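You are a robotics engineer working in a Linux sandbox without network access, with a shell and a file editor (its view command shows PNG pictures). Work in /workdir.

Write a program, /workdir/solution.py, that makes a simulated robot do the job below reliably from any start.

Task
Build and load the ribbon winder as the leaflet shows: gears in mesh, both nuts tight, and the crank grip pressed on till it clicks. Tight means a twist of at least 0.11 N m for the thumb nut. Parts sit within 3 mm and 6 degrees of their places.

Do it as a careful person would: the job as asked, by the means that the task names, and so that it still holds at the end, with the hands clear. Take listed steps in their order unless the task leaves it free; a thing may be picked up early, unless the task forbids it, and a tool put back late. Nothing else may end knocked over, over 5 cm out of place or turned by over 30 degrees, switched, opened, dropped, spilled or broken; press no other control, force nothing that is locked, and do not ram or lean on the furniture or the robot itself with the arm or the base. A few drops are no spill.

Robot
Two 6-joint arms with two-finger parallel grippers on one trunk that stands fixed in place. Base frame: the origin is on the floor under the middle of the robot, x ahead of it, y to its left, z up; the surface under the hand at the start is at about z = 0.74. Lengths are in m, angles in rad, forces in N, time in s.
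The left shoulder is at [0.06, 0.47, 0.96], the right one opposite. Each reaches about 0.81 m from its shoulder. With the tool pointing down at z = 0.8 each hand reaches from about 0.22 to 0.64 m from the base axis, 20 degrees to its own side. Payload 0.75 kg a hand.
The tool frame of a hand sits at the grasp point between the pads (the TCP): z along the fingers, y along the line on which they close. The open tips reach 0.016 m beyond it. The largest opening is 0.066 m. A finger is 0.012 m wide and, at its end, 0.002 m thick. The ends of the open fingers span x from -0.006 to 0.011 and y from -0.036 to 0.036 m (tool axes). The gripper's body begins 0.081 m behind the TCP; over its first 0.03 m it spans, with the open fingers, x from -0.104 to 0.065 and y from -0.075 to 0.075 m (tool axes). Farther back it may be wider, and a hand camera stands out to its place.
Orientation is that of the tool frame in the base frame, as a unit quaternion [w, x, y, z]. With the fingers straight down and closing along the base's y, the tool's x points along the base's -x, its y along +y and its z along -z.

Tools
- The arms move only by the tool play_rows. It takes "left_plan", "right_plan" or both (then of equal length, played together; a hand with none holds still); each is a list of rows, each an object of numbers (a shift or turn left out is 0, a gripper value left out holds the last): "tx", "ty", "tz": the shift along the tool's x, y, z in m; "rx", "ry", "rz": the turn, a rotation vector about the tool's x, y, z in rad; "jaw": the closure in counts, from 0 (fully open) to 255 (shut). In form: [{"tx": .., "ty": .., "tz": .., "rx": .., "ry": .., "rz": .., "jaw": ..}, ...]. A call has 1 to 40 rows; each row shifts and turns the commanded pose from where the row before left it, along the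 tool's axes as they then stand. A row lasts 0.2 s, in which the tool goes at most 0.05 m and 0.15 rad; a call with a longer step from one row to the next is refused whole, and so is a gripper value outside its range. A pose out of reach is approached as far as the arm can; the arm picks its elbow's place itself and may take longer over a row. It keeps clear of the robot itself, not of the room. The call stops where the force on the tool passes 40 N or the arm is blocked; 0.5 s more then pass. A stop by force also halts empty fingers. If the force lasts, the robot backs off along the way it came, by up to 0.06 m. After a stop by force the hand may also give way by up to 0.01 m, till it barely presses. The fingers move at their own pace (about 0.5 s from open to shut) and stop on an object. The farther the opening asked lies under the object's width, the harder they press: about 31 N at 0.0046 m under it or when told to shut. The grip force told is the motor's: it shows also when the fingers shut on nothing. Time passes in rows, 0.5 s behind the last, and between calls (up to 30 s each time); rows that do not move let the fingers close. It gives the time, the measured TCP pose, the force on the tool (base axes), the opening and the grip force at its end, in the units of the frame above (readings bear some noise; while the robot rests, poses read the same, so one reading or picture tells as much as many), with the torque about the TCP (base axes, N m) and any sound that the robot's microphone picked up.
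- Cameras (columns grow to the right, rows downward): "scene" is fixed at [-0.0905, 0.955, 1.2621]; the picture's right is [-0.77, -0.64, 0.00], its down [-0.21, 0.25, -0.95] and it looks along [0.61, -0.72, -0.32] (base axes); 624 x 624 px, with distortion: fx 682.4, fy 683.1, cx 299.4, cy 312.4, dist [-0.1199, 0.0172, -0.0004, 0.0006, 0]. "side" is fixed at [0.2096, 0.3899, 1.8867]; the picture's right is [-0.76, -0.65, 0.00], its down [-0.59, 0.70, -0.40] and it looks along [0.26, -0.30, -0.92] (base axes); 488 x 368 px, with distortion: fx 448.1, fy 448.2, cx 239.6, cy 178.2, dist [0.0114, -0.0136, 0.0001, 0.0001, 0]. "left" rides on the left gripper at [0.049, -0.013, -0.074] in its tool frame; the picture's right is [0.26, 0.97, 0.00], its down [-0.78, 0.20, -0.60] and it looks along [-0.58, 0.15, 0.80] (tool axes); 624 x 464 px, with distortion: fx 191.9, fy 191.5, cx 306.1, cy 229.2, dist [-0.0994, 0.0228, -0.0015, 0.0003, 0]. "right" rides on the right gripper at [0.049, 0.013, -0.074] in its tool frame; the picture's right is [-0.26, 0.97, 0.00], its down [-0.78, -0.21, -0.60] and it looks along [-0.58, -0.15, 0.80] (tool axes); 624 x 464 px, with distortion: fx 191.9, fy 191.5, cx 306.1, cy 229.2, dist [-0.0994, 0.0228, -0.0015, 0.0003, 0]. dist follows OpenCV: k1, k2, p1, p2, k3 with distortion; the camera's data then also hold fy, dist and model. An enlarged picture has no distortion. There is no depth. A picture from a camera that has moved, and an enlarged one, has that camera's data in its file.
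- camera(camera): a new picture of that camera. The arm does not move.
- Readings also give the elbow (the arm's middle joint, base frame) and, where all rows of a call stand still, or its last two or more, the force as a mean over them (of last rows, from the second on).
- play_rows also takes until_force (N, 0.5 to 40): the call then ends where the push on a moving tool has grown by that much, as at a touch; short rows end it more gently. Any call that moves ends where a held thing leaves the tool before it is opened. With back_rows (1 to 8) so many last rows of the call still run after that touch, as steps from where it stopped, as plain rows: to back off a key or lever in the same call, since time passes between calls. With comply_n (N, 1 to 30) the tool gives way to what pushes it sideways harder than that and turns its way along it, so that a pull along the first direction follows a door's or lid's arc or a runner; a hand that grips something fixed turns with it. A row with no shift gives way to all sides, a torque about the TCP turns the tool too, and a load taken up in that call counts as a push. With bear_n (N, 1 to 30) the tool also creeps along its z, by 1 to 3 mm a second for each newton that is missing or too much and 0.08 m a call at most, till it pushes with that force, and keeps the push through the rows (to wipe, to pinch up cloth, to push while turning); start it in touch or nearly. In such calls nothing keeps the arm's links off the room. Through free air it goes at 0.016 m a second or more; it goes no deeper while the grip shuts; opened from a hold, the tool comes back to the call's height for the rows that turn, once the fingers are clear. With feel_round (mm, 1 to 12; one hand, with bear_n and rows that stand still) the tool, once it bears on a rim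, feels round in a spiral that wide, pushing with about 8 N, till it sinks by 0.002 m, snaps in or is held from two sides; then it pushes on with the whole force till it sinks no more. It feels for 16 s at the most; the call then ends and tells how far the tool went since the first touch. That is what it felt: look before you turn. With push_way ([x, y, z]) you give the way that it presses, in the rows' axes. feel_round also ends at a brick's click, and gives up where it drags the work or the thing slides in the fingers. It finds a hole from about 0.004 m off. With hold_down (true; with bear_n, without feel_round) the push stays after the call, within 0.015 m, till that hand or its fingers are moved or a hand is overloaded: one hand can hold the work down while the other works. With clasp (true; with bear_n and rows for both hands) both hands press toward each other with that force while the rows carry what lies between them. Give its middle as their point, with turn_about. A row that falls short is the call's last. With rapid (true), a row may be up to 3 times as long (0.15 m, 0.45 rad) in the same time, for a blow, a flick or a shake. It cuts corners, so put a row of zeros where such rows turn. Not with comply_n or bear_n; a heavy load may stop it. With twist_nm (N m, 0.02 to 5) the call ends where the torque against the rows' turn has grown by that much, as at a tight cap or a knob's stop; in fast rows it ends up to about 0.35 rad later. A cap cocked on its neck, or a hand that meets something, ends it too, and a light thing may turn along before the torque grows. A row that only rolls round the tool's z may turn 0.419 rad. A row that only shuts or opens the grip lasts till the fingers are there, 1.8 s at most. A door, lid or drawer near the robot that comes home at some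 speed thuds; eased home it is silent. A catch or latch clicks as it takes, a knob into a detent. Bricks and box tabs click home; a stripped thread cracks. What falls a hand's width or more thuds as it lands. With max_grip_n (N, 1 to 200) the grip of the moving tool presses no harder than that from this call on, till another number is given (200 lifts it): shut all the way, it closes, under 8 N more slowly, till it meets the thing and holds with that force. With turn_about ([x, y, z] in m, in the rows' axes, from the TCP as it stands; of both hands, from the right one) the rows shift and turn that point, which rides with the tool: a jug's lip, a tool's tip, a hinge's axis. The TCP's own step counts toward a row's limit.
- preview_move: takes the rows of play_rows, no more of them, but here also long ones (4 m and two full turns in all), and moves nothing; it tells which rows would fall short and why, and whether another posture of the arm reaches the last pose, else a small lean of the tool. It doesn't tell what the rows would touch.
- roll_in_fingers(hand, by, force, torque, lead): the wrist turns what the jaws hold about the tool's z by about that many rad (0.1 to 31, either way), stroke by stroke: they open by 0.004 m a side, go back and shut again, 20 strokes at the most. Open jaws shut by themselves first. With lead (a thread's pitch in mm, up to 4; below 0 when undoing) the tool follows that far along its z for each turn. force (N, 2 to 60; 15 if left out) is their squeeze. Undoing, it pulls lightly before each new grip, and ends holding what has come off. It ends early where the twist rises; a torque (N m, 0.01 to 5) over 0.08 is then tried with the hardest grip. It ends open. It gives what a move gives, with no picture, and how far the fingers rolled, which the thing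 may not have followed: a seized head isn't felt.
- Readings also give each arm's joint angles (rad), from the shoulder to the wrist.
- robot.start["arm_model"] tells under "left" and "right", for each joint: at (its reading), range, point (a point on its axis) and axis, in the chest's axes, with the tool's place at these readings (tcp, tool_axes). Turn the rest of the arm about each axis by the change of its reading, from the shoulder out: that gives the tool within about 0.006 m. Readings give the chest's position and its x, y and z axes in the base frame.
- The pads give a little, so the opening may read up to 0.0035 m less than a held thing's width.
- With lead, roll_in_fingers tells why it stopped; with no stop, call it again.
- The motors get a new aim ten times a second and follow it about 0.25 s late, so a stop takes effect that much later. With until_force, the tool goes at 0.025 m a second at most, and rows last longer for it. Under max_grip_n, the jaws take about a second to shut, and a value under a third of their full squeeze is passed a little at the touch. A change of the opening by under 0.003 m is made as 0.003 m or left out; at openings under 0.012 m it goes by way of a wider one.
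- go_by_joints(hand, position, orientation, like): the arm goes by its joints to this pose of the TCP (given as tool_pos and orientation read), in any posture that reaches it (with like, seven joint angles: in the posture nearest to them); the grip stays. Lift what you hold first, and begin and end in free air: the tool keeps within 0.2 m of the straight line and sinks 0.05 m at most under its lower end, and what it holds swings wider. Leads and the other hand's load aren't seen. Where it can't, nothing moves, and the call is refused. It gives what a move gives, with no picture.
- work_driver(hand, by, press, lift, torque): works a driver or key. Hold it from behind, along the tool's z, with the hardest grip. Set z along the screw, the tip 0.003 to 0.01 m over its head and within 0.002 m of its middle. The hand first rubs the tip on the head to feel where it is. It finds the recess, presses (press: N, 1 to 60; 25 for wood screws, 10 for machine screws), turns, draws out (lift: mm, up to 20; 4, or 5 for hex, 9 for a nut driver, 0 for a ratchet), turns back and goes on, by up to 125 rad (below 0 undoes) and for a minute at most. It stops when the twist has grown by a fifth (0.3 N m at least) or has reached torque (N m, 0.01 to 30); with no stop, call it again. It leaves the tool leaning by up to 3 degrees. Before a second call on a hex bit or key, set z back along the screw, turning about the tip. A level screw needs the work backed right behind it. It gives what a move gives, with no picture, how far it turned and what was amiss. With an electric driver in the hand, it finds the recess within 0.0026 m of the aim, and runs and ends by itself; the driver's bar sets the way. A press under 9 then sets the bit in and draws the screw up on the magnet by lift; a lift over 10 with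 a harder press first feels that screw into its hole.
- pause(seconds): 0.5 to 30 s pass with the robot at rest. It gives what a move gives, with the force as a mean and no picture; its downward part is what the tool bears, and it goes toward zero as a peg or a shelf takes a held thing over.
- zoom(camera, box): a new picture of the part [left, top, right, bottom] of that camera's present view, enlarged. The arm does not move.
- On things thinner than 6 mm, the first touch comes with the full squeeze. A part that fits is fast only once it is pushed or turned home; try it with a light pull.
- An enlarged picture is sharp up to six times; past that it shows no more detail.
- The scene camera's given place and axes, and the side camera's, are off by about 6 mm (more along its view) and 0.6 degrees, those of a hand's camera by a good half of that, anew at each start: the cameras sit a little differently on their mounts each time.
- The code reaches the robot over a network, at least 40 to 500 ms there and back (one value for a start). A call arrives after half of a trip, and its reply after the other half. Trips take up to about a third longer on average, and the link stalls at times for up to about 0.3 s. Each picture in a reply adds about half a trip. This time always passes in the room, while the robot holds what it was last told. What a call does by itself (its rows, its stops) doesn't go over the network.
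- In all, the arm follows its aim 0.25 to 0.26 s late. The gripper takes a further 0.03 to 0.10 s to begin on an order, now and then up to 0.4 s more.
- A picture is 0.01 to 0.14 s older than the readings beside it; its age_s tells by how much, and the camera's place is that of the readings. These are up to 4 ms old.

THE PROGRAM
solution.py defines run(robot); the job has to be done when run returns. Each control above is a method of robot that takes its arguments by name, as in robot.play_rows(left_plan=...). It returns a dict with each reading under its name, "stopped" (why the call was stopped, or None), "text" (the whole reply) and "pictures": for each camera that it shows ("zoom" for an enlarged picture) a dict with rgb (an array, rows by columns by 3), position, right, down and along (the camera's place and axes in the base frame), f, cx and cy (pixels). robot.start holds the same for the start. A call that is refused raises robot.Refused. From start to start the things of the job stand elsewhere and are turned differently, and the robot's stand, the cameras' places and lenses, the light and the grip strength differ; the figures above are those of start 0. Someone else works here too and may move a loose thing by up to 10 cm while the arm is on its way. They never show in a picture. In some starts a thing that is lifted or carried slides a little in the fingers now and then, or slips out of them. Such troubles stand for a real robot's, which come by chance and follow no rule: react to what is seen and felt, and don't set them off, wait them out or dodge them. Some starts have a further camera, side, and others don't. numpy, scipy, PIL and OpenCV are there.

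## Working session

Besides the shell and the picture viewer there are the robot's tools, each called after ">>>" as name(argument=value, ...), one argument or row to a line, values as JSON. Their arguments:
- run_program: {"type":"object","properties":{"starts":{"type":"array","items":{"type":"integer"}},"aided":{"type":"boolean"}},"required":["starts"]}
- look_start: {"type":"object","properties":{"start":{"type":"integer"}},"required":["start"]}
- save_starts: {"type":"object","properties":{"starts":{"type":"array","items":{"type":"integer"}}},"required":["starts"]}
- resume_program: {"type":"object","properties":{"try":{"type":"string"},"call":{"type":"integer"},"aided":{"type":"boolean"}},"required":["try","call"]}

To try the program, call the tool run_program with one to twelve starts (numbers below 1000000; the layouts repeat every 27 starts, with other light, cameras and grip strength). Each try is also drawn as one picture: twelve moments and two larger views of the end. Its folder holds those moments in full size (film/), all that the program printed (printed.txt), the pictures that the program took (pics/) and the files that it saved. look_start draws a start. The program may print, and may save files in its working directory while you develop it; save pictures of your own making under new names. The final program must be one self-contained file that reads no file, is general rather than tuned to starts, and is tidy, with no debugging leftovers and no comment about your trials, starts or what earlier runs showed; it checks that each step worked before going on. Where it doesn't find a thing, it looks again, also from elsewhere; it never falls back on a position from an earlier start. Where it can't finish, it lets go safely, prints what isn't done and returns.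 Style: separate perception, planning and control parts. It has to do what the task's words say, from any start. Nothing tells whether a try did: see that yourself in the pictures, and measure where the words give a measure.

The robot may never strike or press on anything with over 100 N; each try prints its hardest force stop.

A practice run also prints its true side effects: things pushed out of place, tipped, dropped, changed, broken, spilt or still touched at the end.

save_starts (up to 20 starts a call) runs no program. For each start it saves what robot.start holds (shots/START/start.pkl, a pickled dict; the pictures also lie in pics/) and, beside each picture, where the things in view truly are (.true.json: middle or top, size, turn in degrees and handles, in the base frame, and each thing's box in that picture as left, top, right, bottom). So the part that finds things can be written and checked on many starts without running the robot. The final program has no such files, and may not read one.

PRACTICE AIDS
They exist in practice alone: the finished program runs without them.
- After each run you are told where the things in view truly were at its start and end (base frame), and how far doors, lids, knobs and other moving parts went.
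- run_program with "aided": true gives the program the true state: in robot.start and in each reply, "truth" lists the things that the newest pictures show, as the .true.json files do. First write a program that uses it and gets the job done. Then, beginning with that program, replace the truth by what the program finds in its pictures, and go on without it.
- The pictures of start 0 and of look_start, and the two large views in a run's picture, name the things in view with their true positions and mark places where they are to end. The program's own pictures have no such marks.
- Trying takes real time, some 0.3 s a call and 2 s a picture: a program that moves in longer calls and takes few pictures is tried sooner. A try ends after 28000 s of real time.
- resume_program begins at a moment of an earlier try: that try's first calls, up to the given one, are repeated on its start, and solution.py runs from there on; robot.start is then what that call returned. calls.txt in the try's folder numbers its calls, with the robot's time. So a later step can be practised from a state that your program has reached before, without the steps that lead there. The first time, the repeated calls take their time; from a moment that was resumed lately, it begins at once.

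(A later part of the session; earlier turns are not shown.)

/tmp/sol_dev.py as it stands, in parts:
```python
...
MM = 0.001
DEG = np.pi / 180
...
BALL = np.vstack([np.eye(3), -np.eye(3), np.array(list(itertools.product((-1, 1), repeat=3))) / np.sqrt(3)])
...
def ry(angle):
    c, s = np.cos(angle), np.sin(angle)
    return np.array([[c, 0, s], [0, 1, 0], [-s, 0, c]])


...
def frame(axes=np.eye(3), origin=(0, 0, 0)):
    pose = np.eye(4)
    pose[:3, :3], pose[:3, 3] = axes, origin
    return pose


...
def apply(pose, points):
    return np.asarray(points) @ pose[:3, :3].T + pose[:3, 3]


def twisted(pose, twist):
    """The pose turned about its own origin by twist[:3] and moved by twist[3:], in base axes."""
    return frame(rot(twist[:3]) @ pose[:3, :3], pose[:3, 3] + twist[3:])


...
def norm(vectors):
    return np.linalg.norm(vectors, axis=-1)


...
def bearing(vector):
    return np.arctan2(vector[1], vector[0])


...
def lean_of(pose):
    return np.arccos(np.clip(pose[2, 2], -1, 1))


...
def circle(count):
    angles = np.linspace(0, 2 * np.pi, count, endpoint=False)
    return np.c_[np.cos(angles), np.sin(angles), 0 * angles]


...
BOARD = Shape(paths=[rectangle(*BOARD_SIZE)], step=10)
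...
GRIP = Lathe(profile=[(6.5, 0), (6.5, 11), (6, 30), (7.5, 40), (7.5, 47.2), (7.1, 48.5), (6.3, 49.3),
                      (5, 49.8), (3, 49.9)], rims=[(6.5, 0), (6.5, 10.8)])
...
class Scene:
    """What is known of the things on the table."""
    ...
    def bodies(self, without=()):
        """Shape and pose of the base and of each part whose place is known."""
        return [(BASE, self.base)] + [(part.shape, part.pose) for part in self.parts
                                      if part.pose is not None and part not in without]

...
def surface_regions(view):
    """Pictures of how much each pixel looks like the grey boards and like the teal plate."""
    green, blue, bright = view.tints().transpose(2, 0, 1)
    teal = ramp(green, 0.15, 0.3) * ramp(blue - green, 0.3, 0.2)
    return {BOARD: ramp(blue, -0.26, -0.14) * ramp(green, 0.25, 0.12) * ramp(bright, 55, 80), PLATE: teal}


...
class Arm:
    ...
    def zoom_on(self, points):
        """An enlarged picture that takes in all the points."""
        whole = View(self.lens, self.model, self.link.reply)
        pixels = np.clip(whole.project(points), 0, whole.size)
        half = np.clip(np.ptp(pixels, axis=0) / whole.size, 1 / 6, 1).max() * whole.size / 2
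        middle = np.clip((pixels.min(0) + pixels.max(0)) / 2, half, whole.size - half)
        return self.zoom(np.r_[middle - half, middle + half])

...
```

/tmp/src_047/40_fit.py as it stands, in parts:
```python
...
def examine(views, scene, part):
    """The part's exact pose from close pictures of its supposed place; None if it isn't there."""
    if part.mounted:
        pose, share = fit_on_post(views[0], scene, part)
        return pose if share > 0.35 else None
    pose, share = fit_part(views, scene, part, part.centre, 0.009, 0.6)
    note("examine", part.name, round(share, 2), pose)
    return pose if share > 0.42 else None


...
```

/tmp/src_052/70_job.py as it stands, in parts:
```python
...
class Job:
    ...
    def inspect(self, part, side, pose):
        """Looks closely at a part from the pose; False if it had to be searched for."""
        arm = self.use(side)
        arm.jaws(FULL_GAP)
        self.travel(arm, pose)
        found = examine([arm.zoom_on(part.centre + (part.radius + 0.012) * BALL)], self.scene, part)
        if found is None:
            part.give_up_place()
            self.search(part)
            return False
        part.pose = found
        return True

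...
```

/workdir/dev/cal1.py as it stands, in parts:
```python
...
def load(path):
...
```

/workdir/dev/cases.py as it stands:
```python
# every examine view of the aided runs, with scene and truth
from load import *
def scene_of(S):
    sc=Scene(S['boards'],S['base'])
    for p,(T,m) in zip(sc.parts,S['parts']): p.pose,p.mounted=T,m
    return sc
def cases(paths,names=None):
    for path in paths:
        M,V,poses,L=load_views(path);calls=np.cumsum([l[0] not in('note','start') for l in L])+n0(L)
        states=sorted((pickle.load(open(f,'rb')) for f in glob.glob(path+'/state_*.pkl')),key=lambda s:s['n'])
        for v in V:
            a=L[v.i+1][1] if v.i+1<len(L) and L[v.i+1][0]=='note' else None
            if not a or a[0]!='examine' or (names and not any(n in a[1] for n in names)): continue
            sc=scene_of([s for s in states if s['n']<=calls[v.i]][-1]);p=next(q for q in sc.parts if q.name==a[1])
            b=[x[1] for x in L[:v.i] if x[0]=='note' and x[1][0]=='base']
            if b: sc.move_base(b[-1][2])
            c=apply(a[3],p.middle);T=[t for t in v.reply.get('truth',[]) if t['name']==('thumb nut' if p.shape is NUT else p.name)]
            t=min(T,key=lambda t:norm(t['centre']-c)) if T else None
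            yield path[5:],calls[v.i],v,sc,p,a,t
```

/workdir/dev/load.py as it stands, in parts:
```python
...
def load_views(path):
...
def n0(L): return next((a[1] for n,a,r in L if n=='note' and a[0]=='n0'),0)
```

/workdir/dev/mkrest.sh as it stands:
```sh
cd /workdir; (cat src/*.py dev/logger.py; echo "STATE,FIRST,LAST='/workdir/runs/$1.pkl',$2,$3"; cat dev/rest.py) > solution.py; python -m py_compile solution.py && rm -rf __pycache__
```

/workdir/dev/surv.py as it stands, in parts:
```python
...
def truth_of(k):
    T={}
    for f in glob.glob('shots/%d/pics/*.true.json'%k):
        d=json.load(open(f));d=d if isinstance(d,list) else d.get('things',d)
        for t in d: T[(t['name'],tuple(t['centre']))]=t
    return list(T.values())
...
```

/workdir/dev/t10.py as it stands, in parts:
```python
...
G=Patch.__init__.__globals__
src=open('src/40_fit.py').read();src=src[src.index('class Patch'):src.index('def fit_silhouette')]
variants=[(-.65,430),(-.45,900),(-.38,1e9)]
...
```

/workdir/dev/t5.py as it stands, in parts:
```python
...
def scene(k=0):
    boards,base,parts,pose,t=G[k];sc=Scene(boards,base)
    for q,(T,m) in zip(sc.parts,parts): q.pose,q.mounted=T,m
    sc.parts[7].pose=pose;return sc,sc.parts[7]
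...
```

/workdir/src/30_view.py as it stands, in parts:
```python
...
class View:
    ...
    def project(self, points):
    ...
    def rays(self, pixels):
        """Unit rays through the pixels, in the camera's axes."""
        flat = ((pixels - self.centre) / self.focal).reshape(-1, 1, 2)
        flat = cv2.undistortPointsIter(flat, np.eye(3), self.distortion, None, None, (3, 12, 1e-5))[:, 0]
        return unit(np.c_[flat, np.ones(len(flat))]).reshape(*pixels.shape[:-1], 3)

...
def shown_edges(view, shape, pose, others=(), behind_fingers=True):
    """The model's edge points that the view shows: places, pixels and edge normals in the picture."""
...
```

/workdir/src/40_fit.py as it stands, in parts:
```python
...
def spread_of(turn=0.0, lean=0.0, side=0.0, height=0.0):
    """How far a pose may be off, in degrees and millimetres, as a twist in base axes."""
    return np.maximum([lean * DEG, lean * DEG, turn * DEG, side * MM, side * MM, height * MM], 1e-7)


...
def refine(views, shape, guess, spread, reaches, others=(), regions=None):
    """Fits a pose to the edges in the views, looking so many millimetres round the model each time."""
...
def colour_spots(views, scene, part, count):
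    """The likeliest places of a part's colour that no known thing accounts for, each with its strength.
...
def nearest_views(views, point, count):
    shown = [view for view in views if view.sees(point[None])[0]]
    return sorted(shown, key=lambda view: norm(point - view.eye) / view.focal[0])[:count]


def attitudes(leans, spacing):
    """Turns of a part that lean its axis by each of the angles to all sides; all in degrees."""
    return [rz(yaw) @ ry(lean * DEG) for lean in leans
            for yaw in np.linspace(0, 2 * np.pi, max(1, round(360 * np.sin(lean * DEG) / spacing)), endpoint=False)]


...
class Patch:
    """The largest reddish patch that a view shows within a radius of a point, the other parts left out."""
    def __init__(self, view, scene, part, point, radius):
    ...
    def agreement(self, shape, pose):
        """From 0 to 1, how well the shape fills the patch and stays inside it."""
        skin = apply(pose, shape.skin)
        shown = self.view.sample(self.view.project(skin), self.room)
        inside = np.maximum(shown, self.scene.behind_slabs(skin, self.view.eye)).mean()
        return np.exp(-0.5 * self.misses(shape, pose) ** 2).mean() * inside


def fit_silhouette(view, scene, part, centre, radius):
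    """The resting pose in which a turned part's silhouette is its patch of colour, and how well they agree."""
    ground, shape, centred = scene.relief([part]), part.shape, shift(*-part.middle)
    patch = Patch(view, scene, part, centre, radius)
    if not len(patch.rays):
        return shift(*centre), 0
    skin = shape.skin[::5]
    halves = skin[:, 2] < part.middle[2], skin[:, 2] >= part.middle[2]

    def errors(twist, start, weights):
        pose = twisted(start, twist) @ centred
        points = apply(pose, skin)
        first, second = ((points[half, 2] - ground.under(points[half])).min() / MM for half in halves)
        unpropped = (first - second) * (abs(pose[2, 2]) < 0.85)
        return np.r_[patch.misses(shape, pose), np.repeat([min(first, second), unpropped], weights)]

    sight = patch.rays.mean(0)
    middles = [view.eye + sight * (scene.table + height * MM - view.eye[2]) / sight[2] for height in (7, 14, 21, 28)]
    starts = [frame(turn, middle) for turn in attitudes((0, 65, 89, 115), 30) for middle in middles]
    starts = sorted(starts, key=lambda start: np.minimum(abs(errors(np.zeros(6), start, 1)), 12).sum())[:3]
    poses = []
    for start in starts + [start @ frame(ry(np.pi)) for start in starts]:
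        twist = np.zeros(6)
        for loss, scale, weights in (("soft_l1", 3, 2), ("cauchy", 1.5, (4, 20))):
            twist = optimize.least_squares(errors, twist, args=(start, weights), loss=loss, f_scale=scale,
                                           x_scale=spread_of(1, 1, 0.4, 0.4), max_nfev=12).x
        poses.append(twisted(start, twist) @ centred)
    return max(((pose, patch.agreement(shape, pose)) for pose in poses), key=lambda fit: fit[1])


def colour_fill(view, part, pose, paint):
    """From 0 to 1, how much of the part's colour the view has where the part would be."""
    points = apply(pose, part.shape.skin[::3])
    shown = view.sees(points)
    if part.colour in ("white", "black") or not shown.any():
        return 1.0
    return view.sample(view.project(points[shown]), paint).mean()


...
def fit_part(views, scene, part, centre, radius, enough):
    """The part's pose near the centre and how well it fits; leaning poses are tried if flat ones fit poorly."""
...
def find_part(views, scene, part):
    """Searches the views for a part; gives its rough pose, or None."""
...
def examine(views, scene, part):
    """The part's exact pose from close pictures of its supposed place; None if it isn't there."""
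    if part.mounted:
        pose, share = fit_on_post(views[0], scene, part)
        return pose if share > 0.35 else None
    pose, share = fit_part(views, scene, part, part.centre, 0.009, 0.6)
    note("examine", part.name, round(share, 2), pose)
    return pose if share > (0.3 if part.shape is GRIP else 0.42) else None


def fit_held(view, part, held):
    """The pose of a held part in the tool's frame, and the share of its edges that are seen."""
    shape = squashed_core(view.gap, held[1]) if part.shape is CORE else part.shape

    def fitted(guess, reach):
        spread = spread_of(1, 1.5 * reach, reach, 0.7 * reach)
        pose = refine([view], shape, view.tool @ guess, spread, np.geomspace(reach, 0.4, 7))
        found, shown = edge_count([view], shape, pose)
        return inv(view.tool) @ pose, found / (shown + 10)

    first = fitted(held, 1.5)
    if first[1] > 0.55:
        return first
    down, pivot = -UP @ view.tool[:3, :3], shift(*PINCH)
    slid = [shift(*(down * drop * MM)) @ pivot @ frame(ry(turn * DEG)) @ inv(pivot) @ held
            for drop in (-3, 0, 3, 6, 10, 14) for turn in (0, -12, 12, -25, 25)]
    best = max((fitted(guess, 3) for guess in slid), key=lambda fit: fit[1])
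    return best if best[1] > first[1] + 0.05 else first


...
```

View /tmp/a.png

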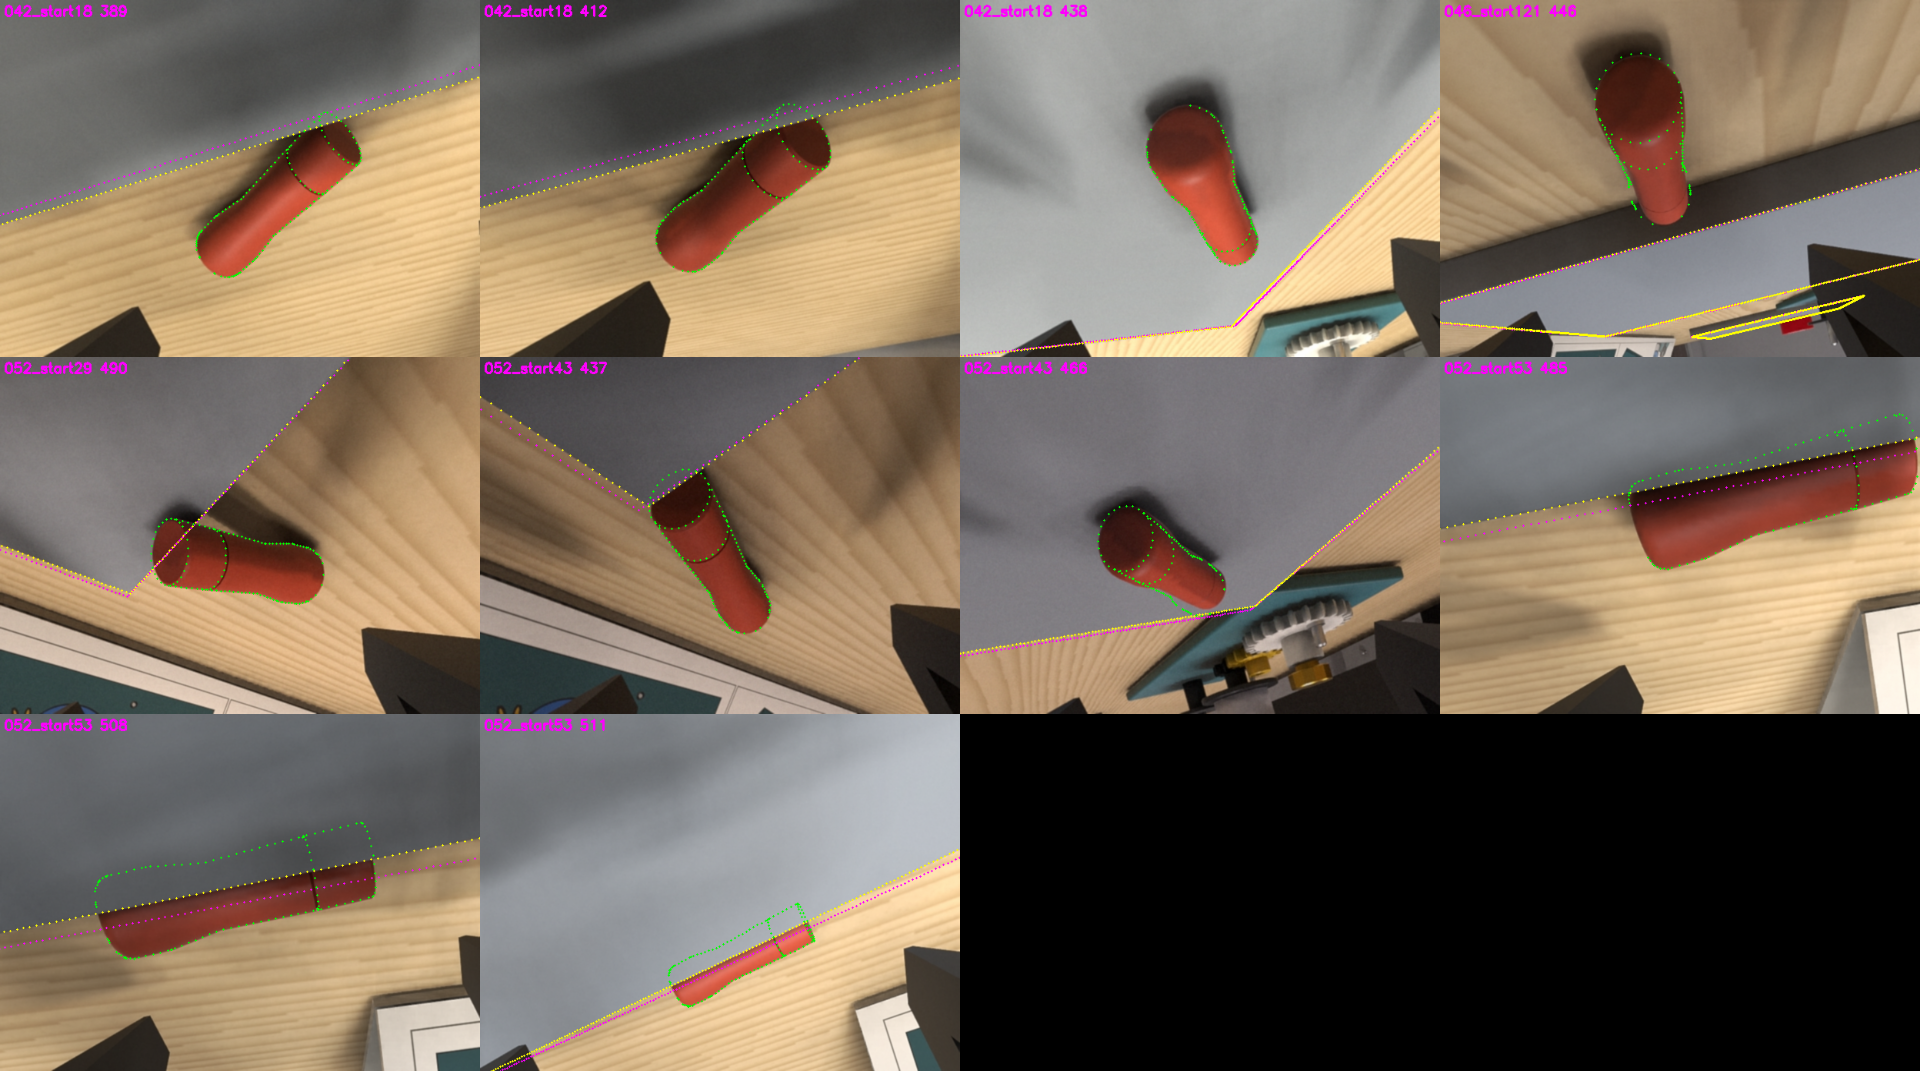

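```bash
cd /workdir && cat > dev/t12.py <<'E'
from cases import *
import time
G=Patch.__init__.__globals__
src=open('src/40_fit.py').read();src=src[src.index('def fit_silhouette'):src.index('def colour_fill')]
src=src.replace("        poses.append(twisted(start, twist) @ centred)","        poses.append(twisted(start, twist) @ centred);T=poses[-1];print('   start l%.0f y%.0f -> l%.0f y%.0f %.2f'%(lean_of(start)/DEG,bearing(start[:3,2])/DEG,lean_of(T)/DEG,bearing(T[:3,2])/DEG,patch.agreement(shape,T)),errors(twist,start,1)[-2:].round(1))")
for name,n,v,sc,p,a,t in cases(['runs/046_start121','runs/052_start43'],['grip']):
    if n not in (446,466): continue
    for nf in (12,30):
        exec(src.replace("max_nfev=12",f"max_nfev={nf}"),G)
        t0=time.time();pose,sh=G['fit_silhouette'](v,sc,p,np.array(t['centre'])+.002,.014);print(name,n,nf,sh,time.time()-t0)
E
python dev/t12.py
```

```text
   start l89 y90 -> l94 y80 0.53 [0.7 2.9]
   start l65 y-98 -> l87 y-98 0.13 [-3.2 -0.7]
   start l115 y-98 -> l95 y-101 0.18 [4.7 3.1]
   start l91 y-90 -> l94 y-101 0.19 [4.7 3.3]
   start l115 y82 -> l89 y54 0.04 [20.4  0. ]
   start l65 y82 -> l94 y80 0.53 [0.8 3. ]
046_start121 446 12 0.53356068746416 1.244908094406128
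   start l89 y90 -> l94 y80 0.51 [0.7 2.8]
   start l65 y-98 -> l69 y-99 0.13 [ 0.2 -9.1]
   start l115 y-98 -> l97 y-101 0.19 [3.2 4.2]
   start l91 y-90 -> l94 y-101 0.19 [4.8 3.2]
   start l115 y82 -> l115 y80 0.16 [ 0.3 12.1]
   start l65 y82 -> l94 y80 0.53 [0.7 3. ]
046_start121 446 30 0.5295764202828072 1.8051862716674805
   start l115 y-33 -> l100 y-29 0.09 [0.2 5.6]
   start l65 y164 -> l73 y148 0.15 [ 0.3 -7.6]
   start l65 y164 -> l90 y132 0.43 [-0.2  0.7]
   start l65 y147 -> l90 y132 0.43 [0.1 0.5]
   start l115 y-16 -> l98 y-33 0.09 [0.6 4.7]
   start l115 y-16 -> l90 y-42 0.09 [5.7 0.3]
052_start43 466 12 0.426882079978968 1.324404239654541
   start l115 y-33 -> l98 y-33 0.10 [1.  4.3]
   start l65 y164 -> l72 y149 0.15 [ 0.3 -7.9]
   start l65 y164 -> l90 y132 0.43 [0.1 0.5]
   start l65 y147 -> l90 y132 0.43 [0.  0.4]
   start l115 y-16 -> l98 y-33 0.09 [0.8 4.8]
   start l115 y-16 -> l97 y-34 0.10 [0.9 4. ]
052_start43 466 30 0.42706731801195114 2.738851308822632
```

```bash
cd /workdir && python - <<'E'
p='src/40_fit.py';s=open(p).read()
old=s[s.index("    sight = patch.rays.mean(0)"):s.index("def colour_fill")]
new='''    def solved(start):
        twist = np.zeros(6)
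        for loss, scale, weights in (("soft_l1", 3, 2), ("cauchy", 1.5, (4, 20))):
            twist = optimize.least_squares(errors, twist, args=(start, weights), loss=loss, f_scale=scale,
                                           x_scale=spread_of(1, 1, 0.4, 0.4), max_nfev=12).x
        return twisted(start, twist)

    def merit(middle):
        return patch.agreement(shape, middle @ centred)

    sight, flip = patch.rays.mean(0), frame(ry(np.pi))
    middles = [view.eye + sight * (scene.table + height * MM - view.eye[2]) / sight[2] for height in (7, 14, 21, 28)]
    starts = [frame(turn, middle) for turn in attitudes((0, 65, 89, 115), 30) for middle in middles]
    starts = sorted(starts, key=lambda start: np.minimum(abs(errors(np.zeros(6), start, 1)), 12).sum())[:3]
    best = max((solved(start @ turn) for start in starts for turn in (np.eye(4), flip)), key=merit)
    best = max(best, solved(best @ flip), key=merit)
    return best @ centred, merit(best)


'''
open(p,'w').write(s.replace(old,new))
E
cat > dev/t12.py <<'E'
from cases import *
import time
G=Patch.__init__.__globals__
src=open('src/40_fit.py').read();src=src[src.index('def fit_silhouette'):src.index('def colour_fill')]
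src=src.replace("        return twisted(start, twist)\n","        T=twisted(start, twist) @ centred;print('   start l%.0f y%.0f -> l%.0f y%.0f %.2f'%(lean_of(start)/DEG,bearing(start[:3,2])/DEG,lean_of(T)/DEG,bearing(T[:3,2])/DEG,patch.agreement(shape,T)),errors(twist,start,1)[-2:].round(1),np.percentile(errors(twist,start,1)[:-2],[0,25,50,75,100]).round(1),(apply(T,part.middle)*1000).round())\n        return twisted(start, twist)\n")
ims=[]
for name,n,v,sc,p,a,t in cases(['runs/046_start121','runs/052_start43'],['grip']):
    if n not in (446,466): continue
    exec(src,G)
    t0=time.time();pose,sh=G['fit_silhouette'](v,sc,p,np.array(t['centre'])+.002,.014);print(name,n,sh,time.time()-t0,t)
    P=Patch(v,sc,p,np.array(t['centre'])+.002,.014)
    im=np.uint8(v.image.clip(0,255)).copy()
    for q,c in zip(v.project(v.eye+P.rays*.1),P.cut_off): cv2.circle(im,tuple(int(z) for z in q),2,(255,255,0) if c else (0,255,255),-1)
    for q in shown_edges(v,p.shape,pose)[1]: cv2.circle(im,tuple(int(z) for z in q),1,(0,255,0),-1)
    ims.append(im)
cv2.imwrite('/tmp/a.png',np.hstack(ims)[...,::-1])
E
python dev/t12.py
```

```text
   start l89 y90 -> l94 y80 0.53 [0.7 2.9] [-6.6 -1.2 -0.   0.7  1.7] [ 583. -506.  747.]
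   start l91 y-90 -> l94 y-101 0.19 [4.7 3.3] [-25.7  -8.5  -2.4   0.5   4.7] [ 578. -531.  752.]
   start l65 y-98 -> l87 y-98 0.13 [-3.2 -0.7] [-3.  -1.   3.1  5.5 10.3] [ 585. -498.  742.]
   start l115 y82 -> l89 y54 0.04 [20.4  0. ] [-25.  -10.2  -3.2   0.2   7.1] [ 588. -530.  765.]
   start l115 y-98 -> l95 y-101 0.18 [4.7 3.1] [-26.6  -8.3  -2.8   0.4   2.8] [ 579. -529.  751.]
   start l65 y82 -> l94 y80 0.53 [0.8 3. ] [-6.6 -1.3 -0.   0.7  1.7] [ 583. -506.  747.]
   start l86 y-100 -> l89 y-99 0.89 [0.3 0.5] [-1.  -0.3 -0.1  0.1  1.3] [ 583. -501.  745.]
046_start121 446 0.890227963422554 1.6476459503173828 {'name': 'crank grip', 'centre': [0.583, -0.5, 0.747], 'size': [0.015, 0.015, 0.05], 'yaw': 163.0, 'tilt': 89, 'foot_top_z': [0.738, 0.756]}
   start l115 y-33 -> l100 y-29 0.09 [0.2 5.6] [-23.7  -8.7  -1.8   0.5   3.2] [ 488. -236.  767.]
   start l65 y147 -> l90 y132 0.43 [0.1 0.5] [-10.3  -1.4  -0.2   1.1   5. ] [ 469. -211.  763.]
   start l65 y164 -> l73 y148 0.15 [ 0.3 -7.6] [-26.   -5.7  -0.6   0.5   3.7] [ 466. -216.  769.]
   start l115 y-16 -> l98 y-33 0.09 [0.6 4.7] [-25.5  -8.7  -1.6   0.7   3.9] [ 485. -233.  767.]
   start l65 y164 -> l90 y132 0.43 [-0.2  0.7] [-10.5  -1.4  -0.2   1.1   5.3] [ 469. -210.  763.]
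   start l115 y-16 -> l90 y-42 0.09 [5.7 0.3] [-28.5  -9.1  -2.    0.8   7.3] [ 484. -234.  768.]
   start l90 y-48 -> l89 y-46 0.79 [-1.1  0.2] [-2.9 -0.5 -0.2  0.2  0.8] [ 468. -209.  761.]
052_start43 466 0.7888561195430553 1.8028857707977295 {'name': 'crank grip', 'centre': [0.468, -0.209, 0.761], 'size': [0.015, 0.015, 0.05], 'yaw': 44.0, 'tilt': 89, 'foot_top_z': [0.752, 0.77]}
```

View /tmp/a.png

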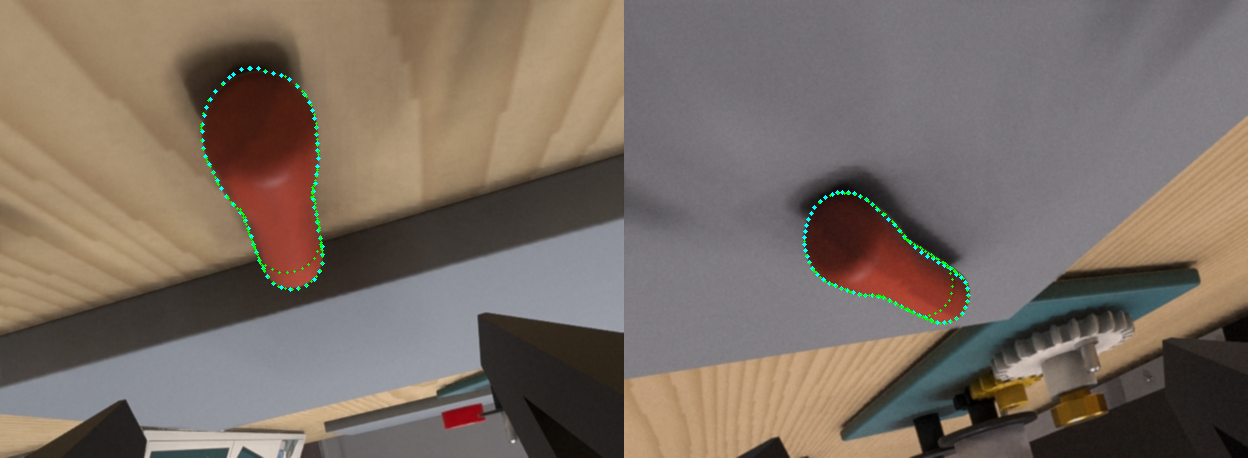

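```bash
cd /workdir && python - <<'E'
p='src/40_fit.py';s=open(p).read()
s=s.replace("    return pose if share > (0.3 if part.shape is GRIP else 0.42) else None","    return pose if share > 0.42 else None")
s=s.replace('''def fit_held(view, part, held):''','''def fit_boards(view, scene, part):
    """The boards' poses, made to agree with what a close picture of a part shows of their rims."""
    return [refine([view], BOARD, board, spread_of(1, 0, 2, 0), np.geomspace(5, 0.6, 5), scene.bodies([part]),
                   [surface_regions(view)[BOARD]]) for board in scene.boards]


def fit_held(view, part, held):''')
open(p,'w').write(s)
p='src/70_job.py';s=open(p).read()
s=s.replace('''        found = examine([arm.zoom_on(part.centre + (part.radius + 0.012) * BALL)], self.scene, part)
''','''        view = arm.zoom_on(part.centre + (part.radius + 0.012) * BALL)
        if part.shape is GRIP:
            self.scene.boards = fit_boards(view, self.scene, part)
        found = examine([view], self.scene, part)
''')
open(p,'w').write(s)
E
cat dev/surv.py; grep -n "examine(" src/*.py
```

```text
# read_scene on all stored surveys against truth
from load import *
import json
def truth_of(k):
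    T={}
    for f in glob.glob('shots/%d/pics/*.true.json'%k):
        d=json.load(open(f));d=d if isinstance(d,list) else d.get('things',d)
        for t in d: T[(t['name'],tuple(t['centre']))]=t
    return list(T.values())
if __name__=='__main__':
  S={}
  for path in sys.argv[1:]:
    k=int(path.split('start')[1])
    try: M,V,F,th,poses,ok=calib(path)
    except Exception as e: print(path,e);continue
    t0=time.time();sc=read_scene(V,poses[:2],poses[2]);T=truth_of(k%27);out=[];S[k]=(poses,sc.base,[p.pose for p in sc.parts])
    for p in sc.parts:
        if p.pose is None: out.append(p.name[-4:]+' NONE');continue
        t=min((t for t in T if t['name']==('thumb nut' if p.shape is NUT else p.name)),key=lambda t:norm(t['centre']-p.centre),default=None)
        if t is None: out.append('?');continue
        d=norm(t['centre']-p.centre)/MM;out.append('%.0f'%d+(' l%.0f/%s'%(lean_of(p.pose)/DEG,t.get('tilt')) if p.shape is GRIP or lean_of(p.pose)>.1 or t.get('tilt') else '')+(' az%.0f'%(bearing(p.pose[:3,2])/DEG) if p.shape is GRIP else ''))
    print(path[5:],'%.0fs'%(time.time()-t0),' | '.join(out))
  pickle.dump(S,open('/tmp/scenes.pkl','wb'))
src/40_fit.py:276:def examine(views, scene, part):
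src/70_job.py:117:        found = examine([view], self.scene, part)
```

```bash
cd /workdir && cat > dev/t13.py <<'E'
from cases import *
# the grip as found in every logged survey
paths=sorted(p for p in glob.glob('runs/03[89]_*')+glob.glob('runs/04[124568]_*')+glob.glob('runs/052_*') if glob.glob(p+'/state_*.pkl'))
paths=paths[int(sys.argv[1])::2]
from surv import truth_of
for path in paths:
    M,V,poses,L=load_views(path)
    S=min((pickle.load(open(f,'rb')) for f in glob.glob(path+'/state_*.pkl')),key=lambda s:s['n'])
    calls=np.cumsum([l[0] not in('note','start') for l in L])+n0(L)
    if n0(L): continue
    V=[v for v in V if v.focal[0]<250][:12]
    sc=scene_of(S);p=sc.parts[7];old=p.pose
    if any(q.mounted for q in sc.parts): sc=Scene(S['boards'],S['base']);p=sc.parts[7]
    k=int(path.split('start')[1]);T=[t for t in truth_of(k%27) if t['name']=='crank grip']
    p.pose=None
    spots=colour_spots(V,sc,p,1);near=nearest_views(V,spots[0][0],3);sh=fit_part(near,sc,p,spots[0][0],.008,0)[1]
    new=find_part(V,sc,p)
    f=lambda X:'None' if X is None else 'l%3.0f y%4.0f d%3.0f'%(lean_of(X)/DEG,bearing(X[:3,2])/DEG,norm(apply(X,p.middle)-T[0]['centre'])/MM if T else -1)
    print(path[5:],'old',f(old),'new',f(new),'%.2f %.2f'%(spots[0][1],sh),T and T[0].get('tilt'),flush=True)
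E
(python dev/t13.py 0 > /tmp/o0.txt 2>&1 &) ; sleep 3; python dev/t13.py 1 > /tmp/o1.txt 2>&1; sleep 10; cat /tmp/o0.txt /tmp/o1.txt | sort
```

```text
038_start10 old l 88 y-155 d  6 new l 89 y  29 d  5 0.44 0.73 89
038_start16 old l 89 y-114 d  3 new l 89 y  65 d  3 0.48 0.72 89
038_start2 old l108 y  89 d  8 new l110 y  87 d  8 0.64 0.85 110
038_start4 old l 88 y-126 d  6 new l 89 y  55 d  6 0.53 0.80 89
038_start6 old l117 y-178 d  3 new l119 y-178 d  3 0.55 0.82 120
038_start7 old l 88 y  87 d  7 new l 89 y -95 d  7 0.49 0.78 89
039_start11 old l 89 y  62 d  6 new l 89 y-117 d  5 0.45 0.78 89
039_start12 old l 88 y-128 d  4 new l 89 y  53 d  4 0.46 0.83 88
039_start8 old l 90 y-121 d 16 new l 88 y  58 d  6 0.53 0.77 88
039_start9 old l 88 y 174 d  6 new l 89 y  -3 d  6 0.49 0.73 89
041_start12 old l 88 y-127 d  5 new l 89 y  53 d  5 0.46 0.83 88
041_start13 old l108 y -94 d 14 new l 89 y -99 d  3 0.51 0.72 89
041_start14 old l 88 y 128 d  6 new l 88 y 129 d  6 0.53 0.72 88
041_start15 old l 88 y 173 d  3 new l 89 y  -6 d  3 0.46 0.51 88
042_start1 old l 89 y-147 d 16 new l 89 y-141 d  6 0.49 0.82 89
042_start17 old l 89 y  87 d  3 new l 89 y  87 d  3 0.54 0.63 88
042_start18 old l 68 y 158 d 11 new l107 y -35 d  8 0.44 0.58 89
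042_start19 old l 89 y  45 d  8 new l 88 y-133 d  4 0.51 0.67 89
045_start110 old l109 y  86 d  9 new l109 y  89 d  8 0.62 0.80 110
045_start112 old l 89 y  54 d  6 new l 89 y  55 d  6 0.52 0.77 89
045_start114 old l122 y-178 d  3 new l122 y-178 d  3 0.53 0.76 120
045_start115 old l 89 y -96 d  7 new l 89 y -95 d  7 0.49 0.84 89
045_start118 old l 88 y-153 d  4 new l 89 y  29 d  4 0.54 0.82 89
045_start120 old l 88 y-129 d  4 new l 89 y  53 d  5 0.50 0.82 88
046_start121 old l106 y -95 d 10 new l 89 y -98 d  3 0.55 0.71 89
046_start123 old l 88 y 171 d  4 new l 89 y 175 d  3 0.46 0.87 88
046_start142 old l 89 y -94 d  6 new l 89 y -94 d  7 0.53 0.86 89
048_start26 old l113 y -19 d -1 new l109 y -35 d -1 0.51 0.69 []
052_start29 old l109 y  88 d  9 new l109 y  87 d  9 0.63 0.85 110
052_start31 old l 88 y-128 d  7 new l 89 y  54 d  6 0.53 0.77 89
052_start37 old l 88 y-152 d  3 new l 89 y  29 d  3 0.50 0.75 89
052_start43 old l 88 y-119 d  2 new l 89 y  66 d  3 0.48 0.72 89
052_start47 old l 89 y  53 d -1 new l 88 y-134 d -1 0.51 0.63 []
052_start49 old l 88 y 148 d -1 new l 89 y 143 d -1 0.44 0.62 []
052_start52 old l 68 y  93 d -1 new l 64 y  75 d -1 0.61 0.91 []
052_start53 old l 89 y -69 d -1 new l109 y -33 d -1 0.45 0.58 []
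```

```bash
cd /workdir && cat dev/rest.py && sh dev/mkrest.sh 052_start53/state_crank_nut 7 8
```

```text
# resume from a saved state and do the remaining parts
_mount=Job.mount
def _m(job,part):
    _mount(job,part);note('done',part.name,job.link.reply['time_s'],*truth(job,part.name if part.shape is not NUT else 'thumb nut'));save_state(job,part.name.replace(' ','_'))
Job.mount=_m
@guarded
def run(robot):
    job=load_state(robot,STATE)
    try:
        for p in job.scene.parts[FIRST:LAST]: job.mount(p)
    except MISHAPS as t: print('stopped',t)
    job.finish()
```

>>> resume_program(
  try="052_start53",
  call=453,
  aided=true,
)

```text
start 53: the program ran to its end; ended at 1109 s after 94 calls; force stops 0; side effects: none; picture: runs/053_start53/film.png
truly, at the start (base frame, m): winder base middle [0.566, 0.048, 0.783], turned -159.0 degrees; large gear middle [0.605, -0.185, 0.766], turned -84.0 degrees; small gear middle [0.573, -0.273, 0.763], turned 136.0 degrees; geared spindle middle [0.619, 0.233, 0.785], turned -89.0 degrees; empty core middle [0.493, 0.246, 0.766], turned -97.0 degrees; top flange middle [0.618, 0.338, 0.76], turned -89.0 degrees; supply roll middle [0.523, 0.325, 0.766], turned 171.0 degrees; thumb nut middle [0.586, -0.404, 0.747], turned -92.0 degrees; thumb nut middle [0.514, -0.21, 0.76], turned -57.0 degrees; crank grip middle [0.699, -0.218, 0.747], turned 32.0 degrees; spool board middle [0.554, 0.282, 0.747], turned -89.0 degrees; gear board middle [0.55, -0.237, 0.747], turned -84.0 degrees
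truly, at the end (base frame, m): winder base middle [0.408, -0.06, 0.783], turned -157.0 degrees; large gear middle [0.342, -0.088, 0.765], turned -105.0 degrees; small gear middle [0.386, -0.069, 0.762], turned 169.0 degrees; geared spindle middle [0.414, -0.057, 0.784], turned -116.0 degrees; empty core middle [0.414, -0.058, 0.79], turned -115.0 degrees; top flange middle [0.414, -0.057, 0.809], turned -138.0 degrees; supply roll middle [0.523, 0.325, 0.766], turned 171.0 degrees; thumb nut middle [0.414, -0.058, 0.823], turned 106.0 degrees; thumb nut middle [0.342, -0.089, 0.784], turned 129.0 degrees; crank grip middle [0.336, -0.109, 0.788], turned 38.0 degrees; hair clip box middle [0.31, -0.655, 0.756], turned -90.0 degrees; shipping label middle [0.415, -0.7, 0.815], turned -90.0 degrees; satin petal box middle [0.21, -0.655, 0.755], turned -91.0 degrees; label feeder middle [0.441, -0.7, 0.777], turned -90.0 degrees; spool board middle [0.554, 0.282, 0.747], turned -89.0 degrees; gear board middle [0.55, -0.237, 0.747], turned -84.0 degrees
```

```bash
cd /workdir && cut -c1-200 runs/053_start53/notes.txt | head -70; cat runs/053_start53/printed.txt | head; sh dev/mkrest.sh 048_start26/state_crank_nut 7 8
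```

```text
456 base 0.63 <407.5 -59.8 739.7 y-157 l0.2> (-0.1 0.1 -0.1|-0.8 -0.0 0.3)
458 base 0.65 <408.1 -60.3 739.7 y-157 l0.3> (-0.1 -0.1 0.2|0.6 -0.4 -0.0)
458 check large gear <341.4 -88.4 752.8 y-105 l0.3>
461 examine crank grip 0.93 <686.6 -198.1 745.8 y33 l89.0>
470 take crank grip (-0.1 0.1 0.1|-1.2 -1.0 -3.3) 0.0499 0.0659 <696.3 -221.7 759.3 y-163 l150.9>
474 gap 0.05
477 held crank grip 0.86 <435.9 -230.8 784.8 y57 l89.4>
488 examine crank grip 0.9 <445.7 -215.9 758.9 y56 l88.3>
496 take crank grip (0.2 0.1 -0.1|-0.1 -0.4 -0.8) 0.014 0.03 <486.2 -239.6 768.1 y151 l141.7>
498 gap 0.0134
501 held crank grip 0.79 <469.9 -230.0 775.9 y-57 l1.6>
511 examine crank grip 0.82 <466.4 -230.2 753.1 y0 l0.2>
517 take crank grip (0.1 0.0 0.2|-0.6 0.6 -0.3) 0.014 0.03 <469.1 -228.1 802.7 y-144 l179.8>
519 gap 0.0134
522 held crank grip 0.79 <334.8 -119.4 841.9 y11 l2.9>
523 base 0.72 <407.0 -61.7 741.4 y-157 l0.7> (-0.4 0.3 -0.2|-1.1 -1.4 1.7)
525 held crank grip 0.75 <333.7 -117.3 792.5 y11 l1.2>
525 base 0.69 <407.5 -60.4 739.8 y-157 l0.6> (0.0 -0.3 -0.1|0.5 1.3 -1.6)
531 offer [-0.2 0.4 2.5]
533 entry -7.064 [1.0 2.3 -0.6]
535 press 4 (-0.1 -0.0 0.1|-0.6 -1.2 -0.4) [-0.1 -0.6 5.3] 
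536 press 0 (-0.1 -0.0 -0.1|-0.6 -1.2 -0.5) [-0.6 0.7 -0.5] 
537 press 7 (-0.9 0.2 -0.1|-1.4 -4.2 -6.5) [-0.7 -0.9 5.6] 
538 press 0 (-0.8 0.4 0.0|-1.3 -3.5 -5.1) [2.1 1.0 -1.8] 
539 press 9 (-0.8 0.4 0.1|-1.7 -4.1 -7.1) [0.3 2.2 10.7] 
540 press 0 (-0.9 0.5 0.1|-1.8 -3.7 -6.4) [0.0 -0.1 0.7] 
541 press 11 (-0.6 0.4 0.1|-0.6 -2.5 -5.4) [2.1 2.0 12.3] snap
542 press 0 (-0.5 0.4 0.1|-0.6 -2.4 -5.1) [-0.2 0.2 -2.8] snap
544 done crank grip 1101 (0.336, -0.109, 0.788, 38.0, 0)
544 state crank_grip
```

>>> resume_program(
  try="048_start26",
  call=424,
  aided=true,
)

```text
start 26: the program ran to its end; ended at 996 s after 88 calls; force stops 0; side effects: none; picture: runs/054_start26/film.png
truly, at the start (base frame, m): winder base middle [0.566, 0.048, 0.783], turned -159.0 degrees; large gear middle [0.605, -0.185, 0.766], turned -84.0 degrees; small gear middle [0.573, -0.273, 0.763], turned 136.0 degrees; geared spindle middle [0.619, 0.233, 0.785], turned -89.0 degrees; empty core middle [0.493, 0.246, 0.766], turned -97.0 degrees; top flange middle [0.618, 0.338, 0.76], turned -89.0 degrees; supply roll middle [0.523, 0.325, 0.766], turned 171.0 degrees; thumb nut middle [0.586, -0.404, 0.747], turned -92.0 degrees; thumb nut middle [0.514, -0.21, 0.76], turned -57.0 degrees; crank grip middle [0.699, -0.218, 0.747], turned 32.0 degrees; gear board middle [0.55, -0.237, 0.747], turned -84.0 degrees; spool board middle [0.554, 0.282, 0.747], turned -89.0 degrees
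truly, at the end (base frame, m): winder base middle [0.402, -0.066, 0.783], turned -156.0 degrees; large gear middle [0.336, -0.095, 0.765], turned -91.0 degrees; small gear middle [0.38, -0.075, 0.762], turned 171.0 degrees; geared spindle middle [0.408, -0.063, 0.784], turned -115.0 degrees; empty core middle [0.408, -0.063, 0.79], turned -115.0 degrees; top flange middle [0.408, -0.063, 0.809], turned -138.0 degrees; supply roll middle [0.523, 0.325, 0.766], turned 171.0 degrees; thumb nut middle [0.408, -0.063, 0.823], turned 98.0 degrees; thumb nut middle [0.336, -0.095, 0.784], turned 125.0 degrees; crank grip middle [0.336, -0.116, 0.788], turned -85.0 degrees; hair clip box middle [0.31, -0.655, 0.756], turned -90.0 degrees; shipping label middle [0.415, -0.7, 0.815], turned -90.0 degrees; satin petal box middle [0.21, -0.655, 0.755], turned -91.0 degrees; label feeder middle [0.441, -0.7, 0.777], turned -90.0 degrees; spool board middle [0.554, 0.282, 0.747], turned -89.0 degrees; gear board middle [0.55, -0.237, 0.747], turned -84.0 degrees
```

```bash
cd /workdir; sh dev/mkrest.sh 052_start53/state_crank_nut 7 8; sed -n '500,506p' runs/052_start53/calls.txt | cut -c1-150
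```

```text
500 1014.7 s camera
501 1016.9 s play_rows
502 1020.3 s play_rows
503 1020.5 s zoom
504 1027.0 s play_rows
505 1027.2 s zoom
506 1036.8 s play_rows
```

>>> resume_program(
  try="052_start53",
  call=500,
  aided=true,
)

```text
start 53: the program ran to its end; ended at 1257 s after 97 calls; force stops 0; side effects: none; picture: runs/055_start53/film.png
truly, at the start (base frame, m): winder base middle [0.566, 0.048, 0.783], turned -159.0 degrees; large gear middle [0.605, -0.185, 0.766], turned -84.0 degrees; small gear middle [0.573, -0.273, 0.763], turned 136.0 degrees; geared spindle middle [0.619, 0.233, 0.785], turned -89.0 degrees; empty core middle [0.493, 0.246, 0.766], turned -97.0 degrees; top flange middle [0.618, 0.338, 0.76], turned -89.0 degrees; supply roll middle [0.523, 0.325, 0.766], turned 171.0 degrees; thumb nut middle [0.586, -0.404, 0.747], turned -92.0 degrees; thumb nut middle [0.514, -0.21, 0.76], turned -57.0 degrees; crank grip middle [0.699, -0.218, 0.747], turned 32.0 degrees; spool board middle [0.554, 0.282, 0.747], turned -89.0 degrees; gear board middle [0.55, -0.237, 0.747], turned -84.0 degrees
truly, at the end (base frame, m): winder base middle [0.408, -0.06, 0.783], turned -157.0 degrees; large gear middle [0.342, -0.088, 0.765], turned -109.0 degrees; small gear middle [0.386, -0.069, 0.762], turned 171.0 degrees; geared spindle middle [0.414, -0.057, 0.784], turned -117.0 degrees; empty core middle [0.414, -0.058, 0.79], turned -116.0 degrees; top flange middle [0.414, -0.057, 0.809], turned -140.0 degrees; supply roll middle [0.523, 0.325, 0.766], turned 171.0 degrees; thumb nut middle [0.414, -0.058, 0.823], turned 106.0 degrees; thumb nut middle [0.342, -0.089, 0.784], turned 129.0 degrees; crank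 grip middle [0.335, -0.109, 0.788], turned -23.0 degrees; hair clip box middle [0.31, -0.655, 0.756], turned -90.0 degrees; shipping label middle [0.415, -0.7, 0.815], turned -90.0 degrees; satin petal box middle [0.21, -0.655, 0.755], turned -91.0 degrees; label feeder middle [0.441, -0.7, 0.777], turned -90.0 degrees; spool board middle [0.554, 0.282, 0.747], turned -89.0 degrees; gear board middle [0.545, -0.237, 0.747], turned -84.0 degrees
crank grip, attempt 1: the right arm stopped: the pose was out of reach
```

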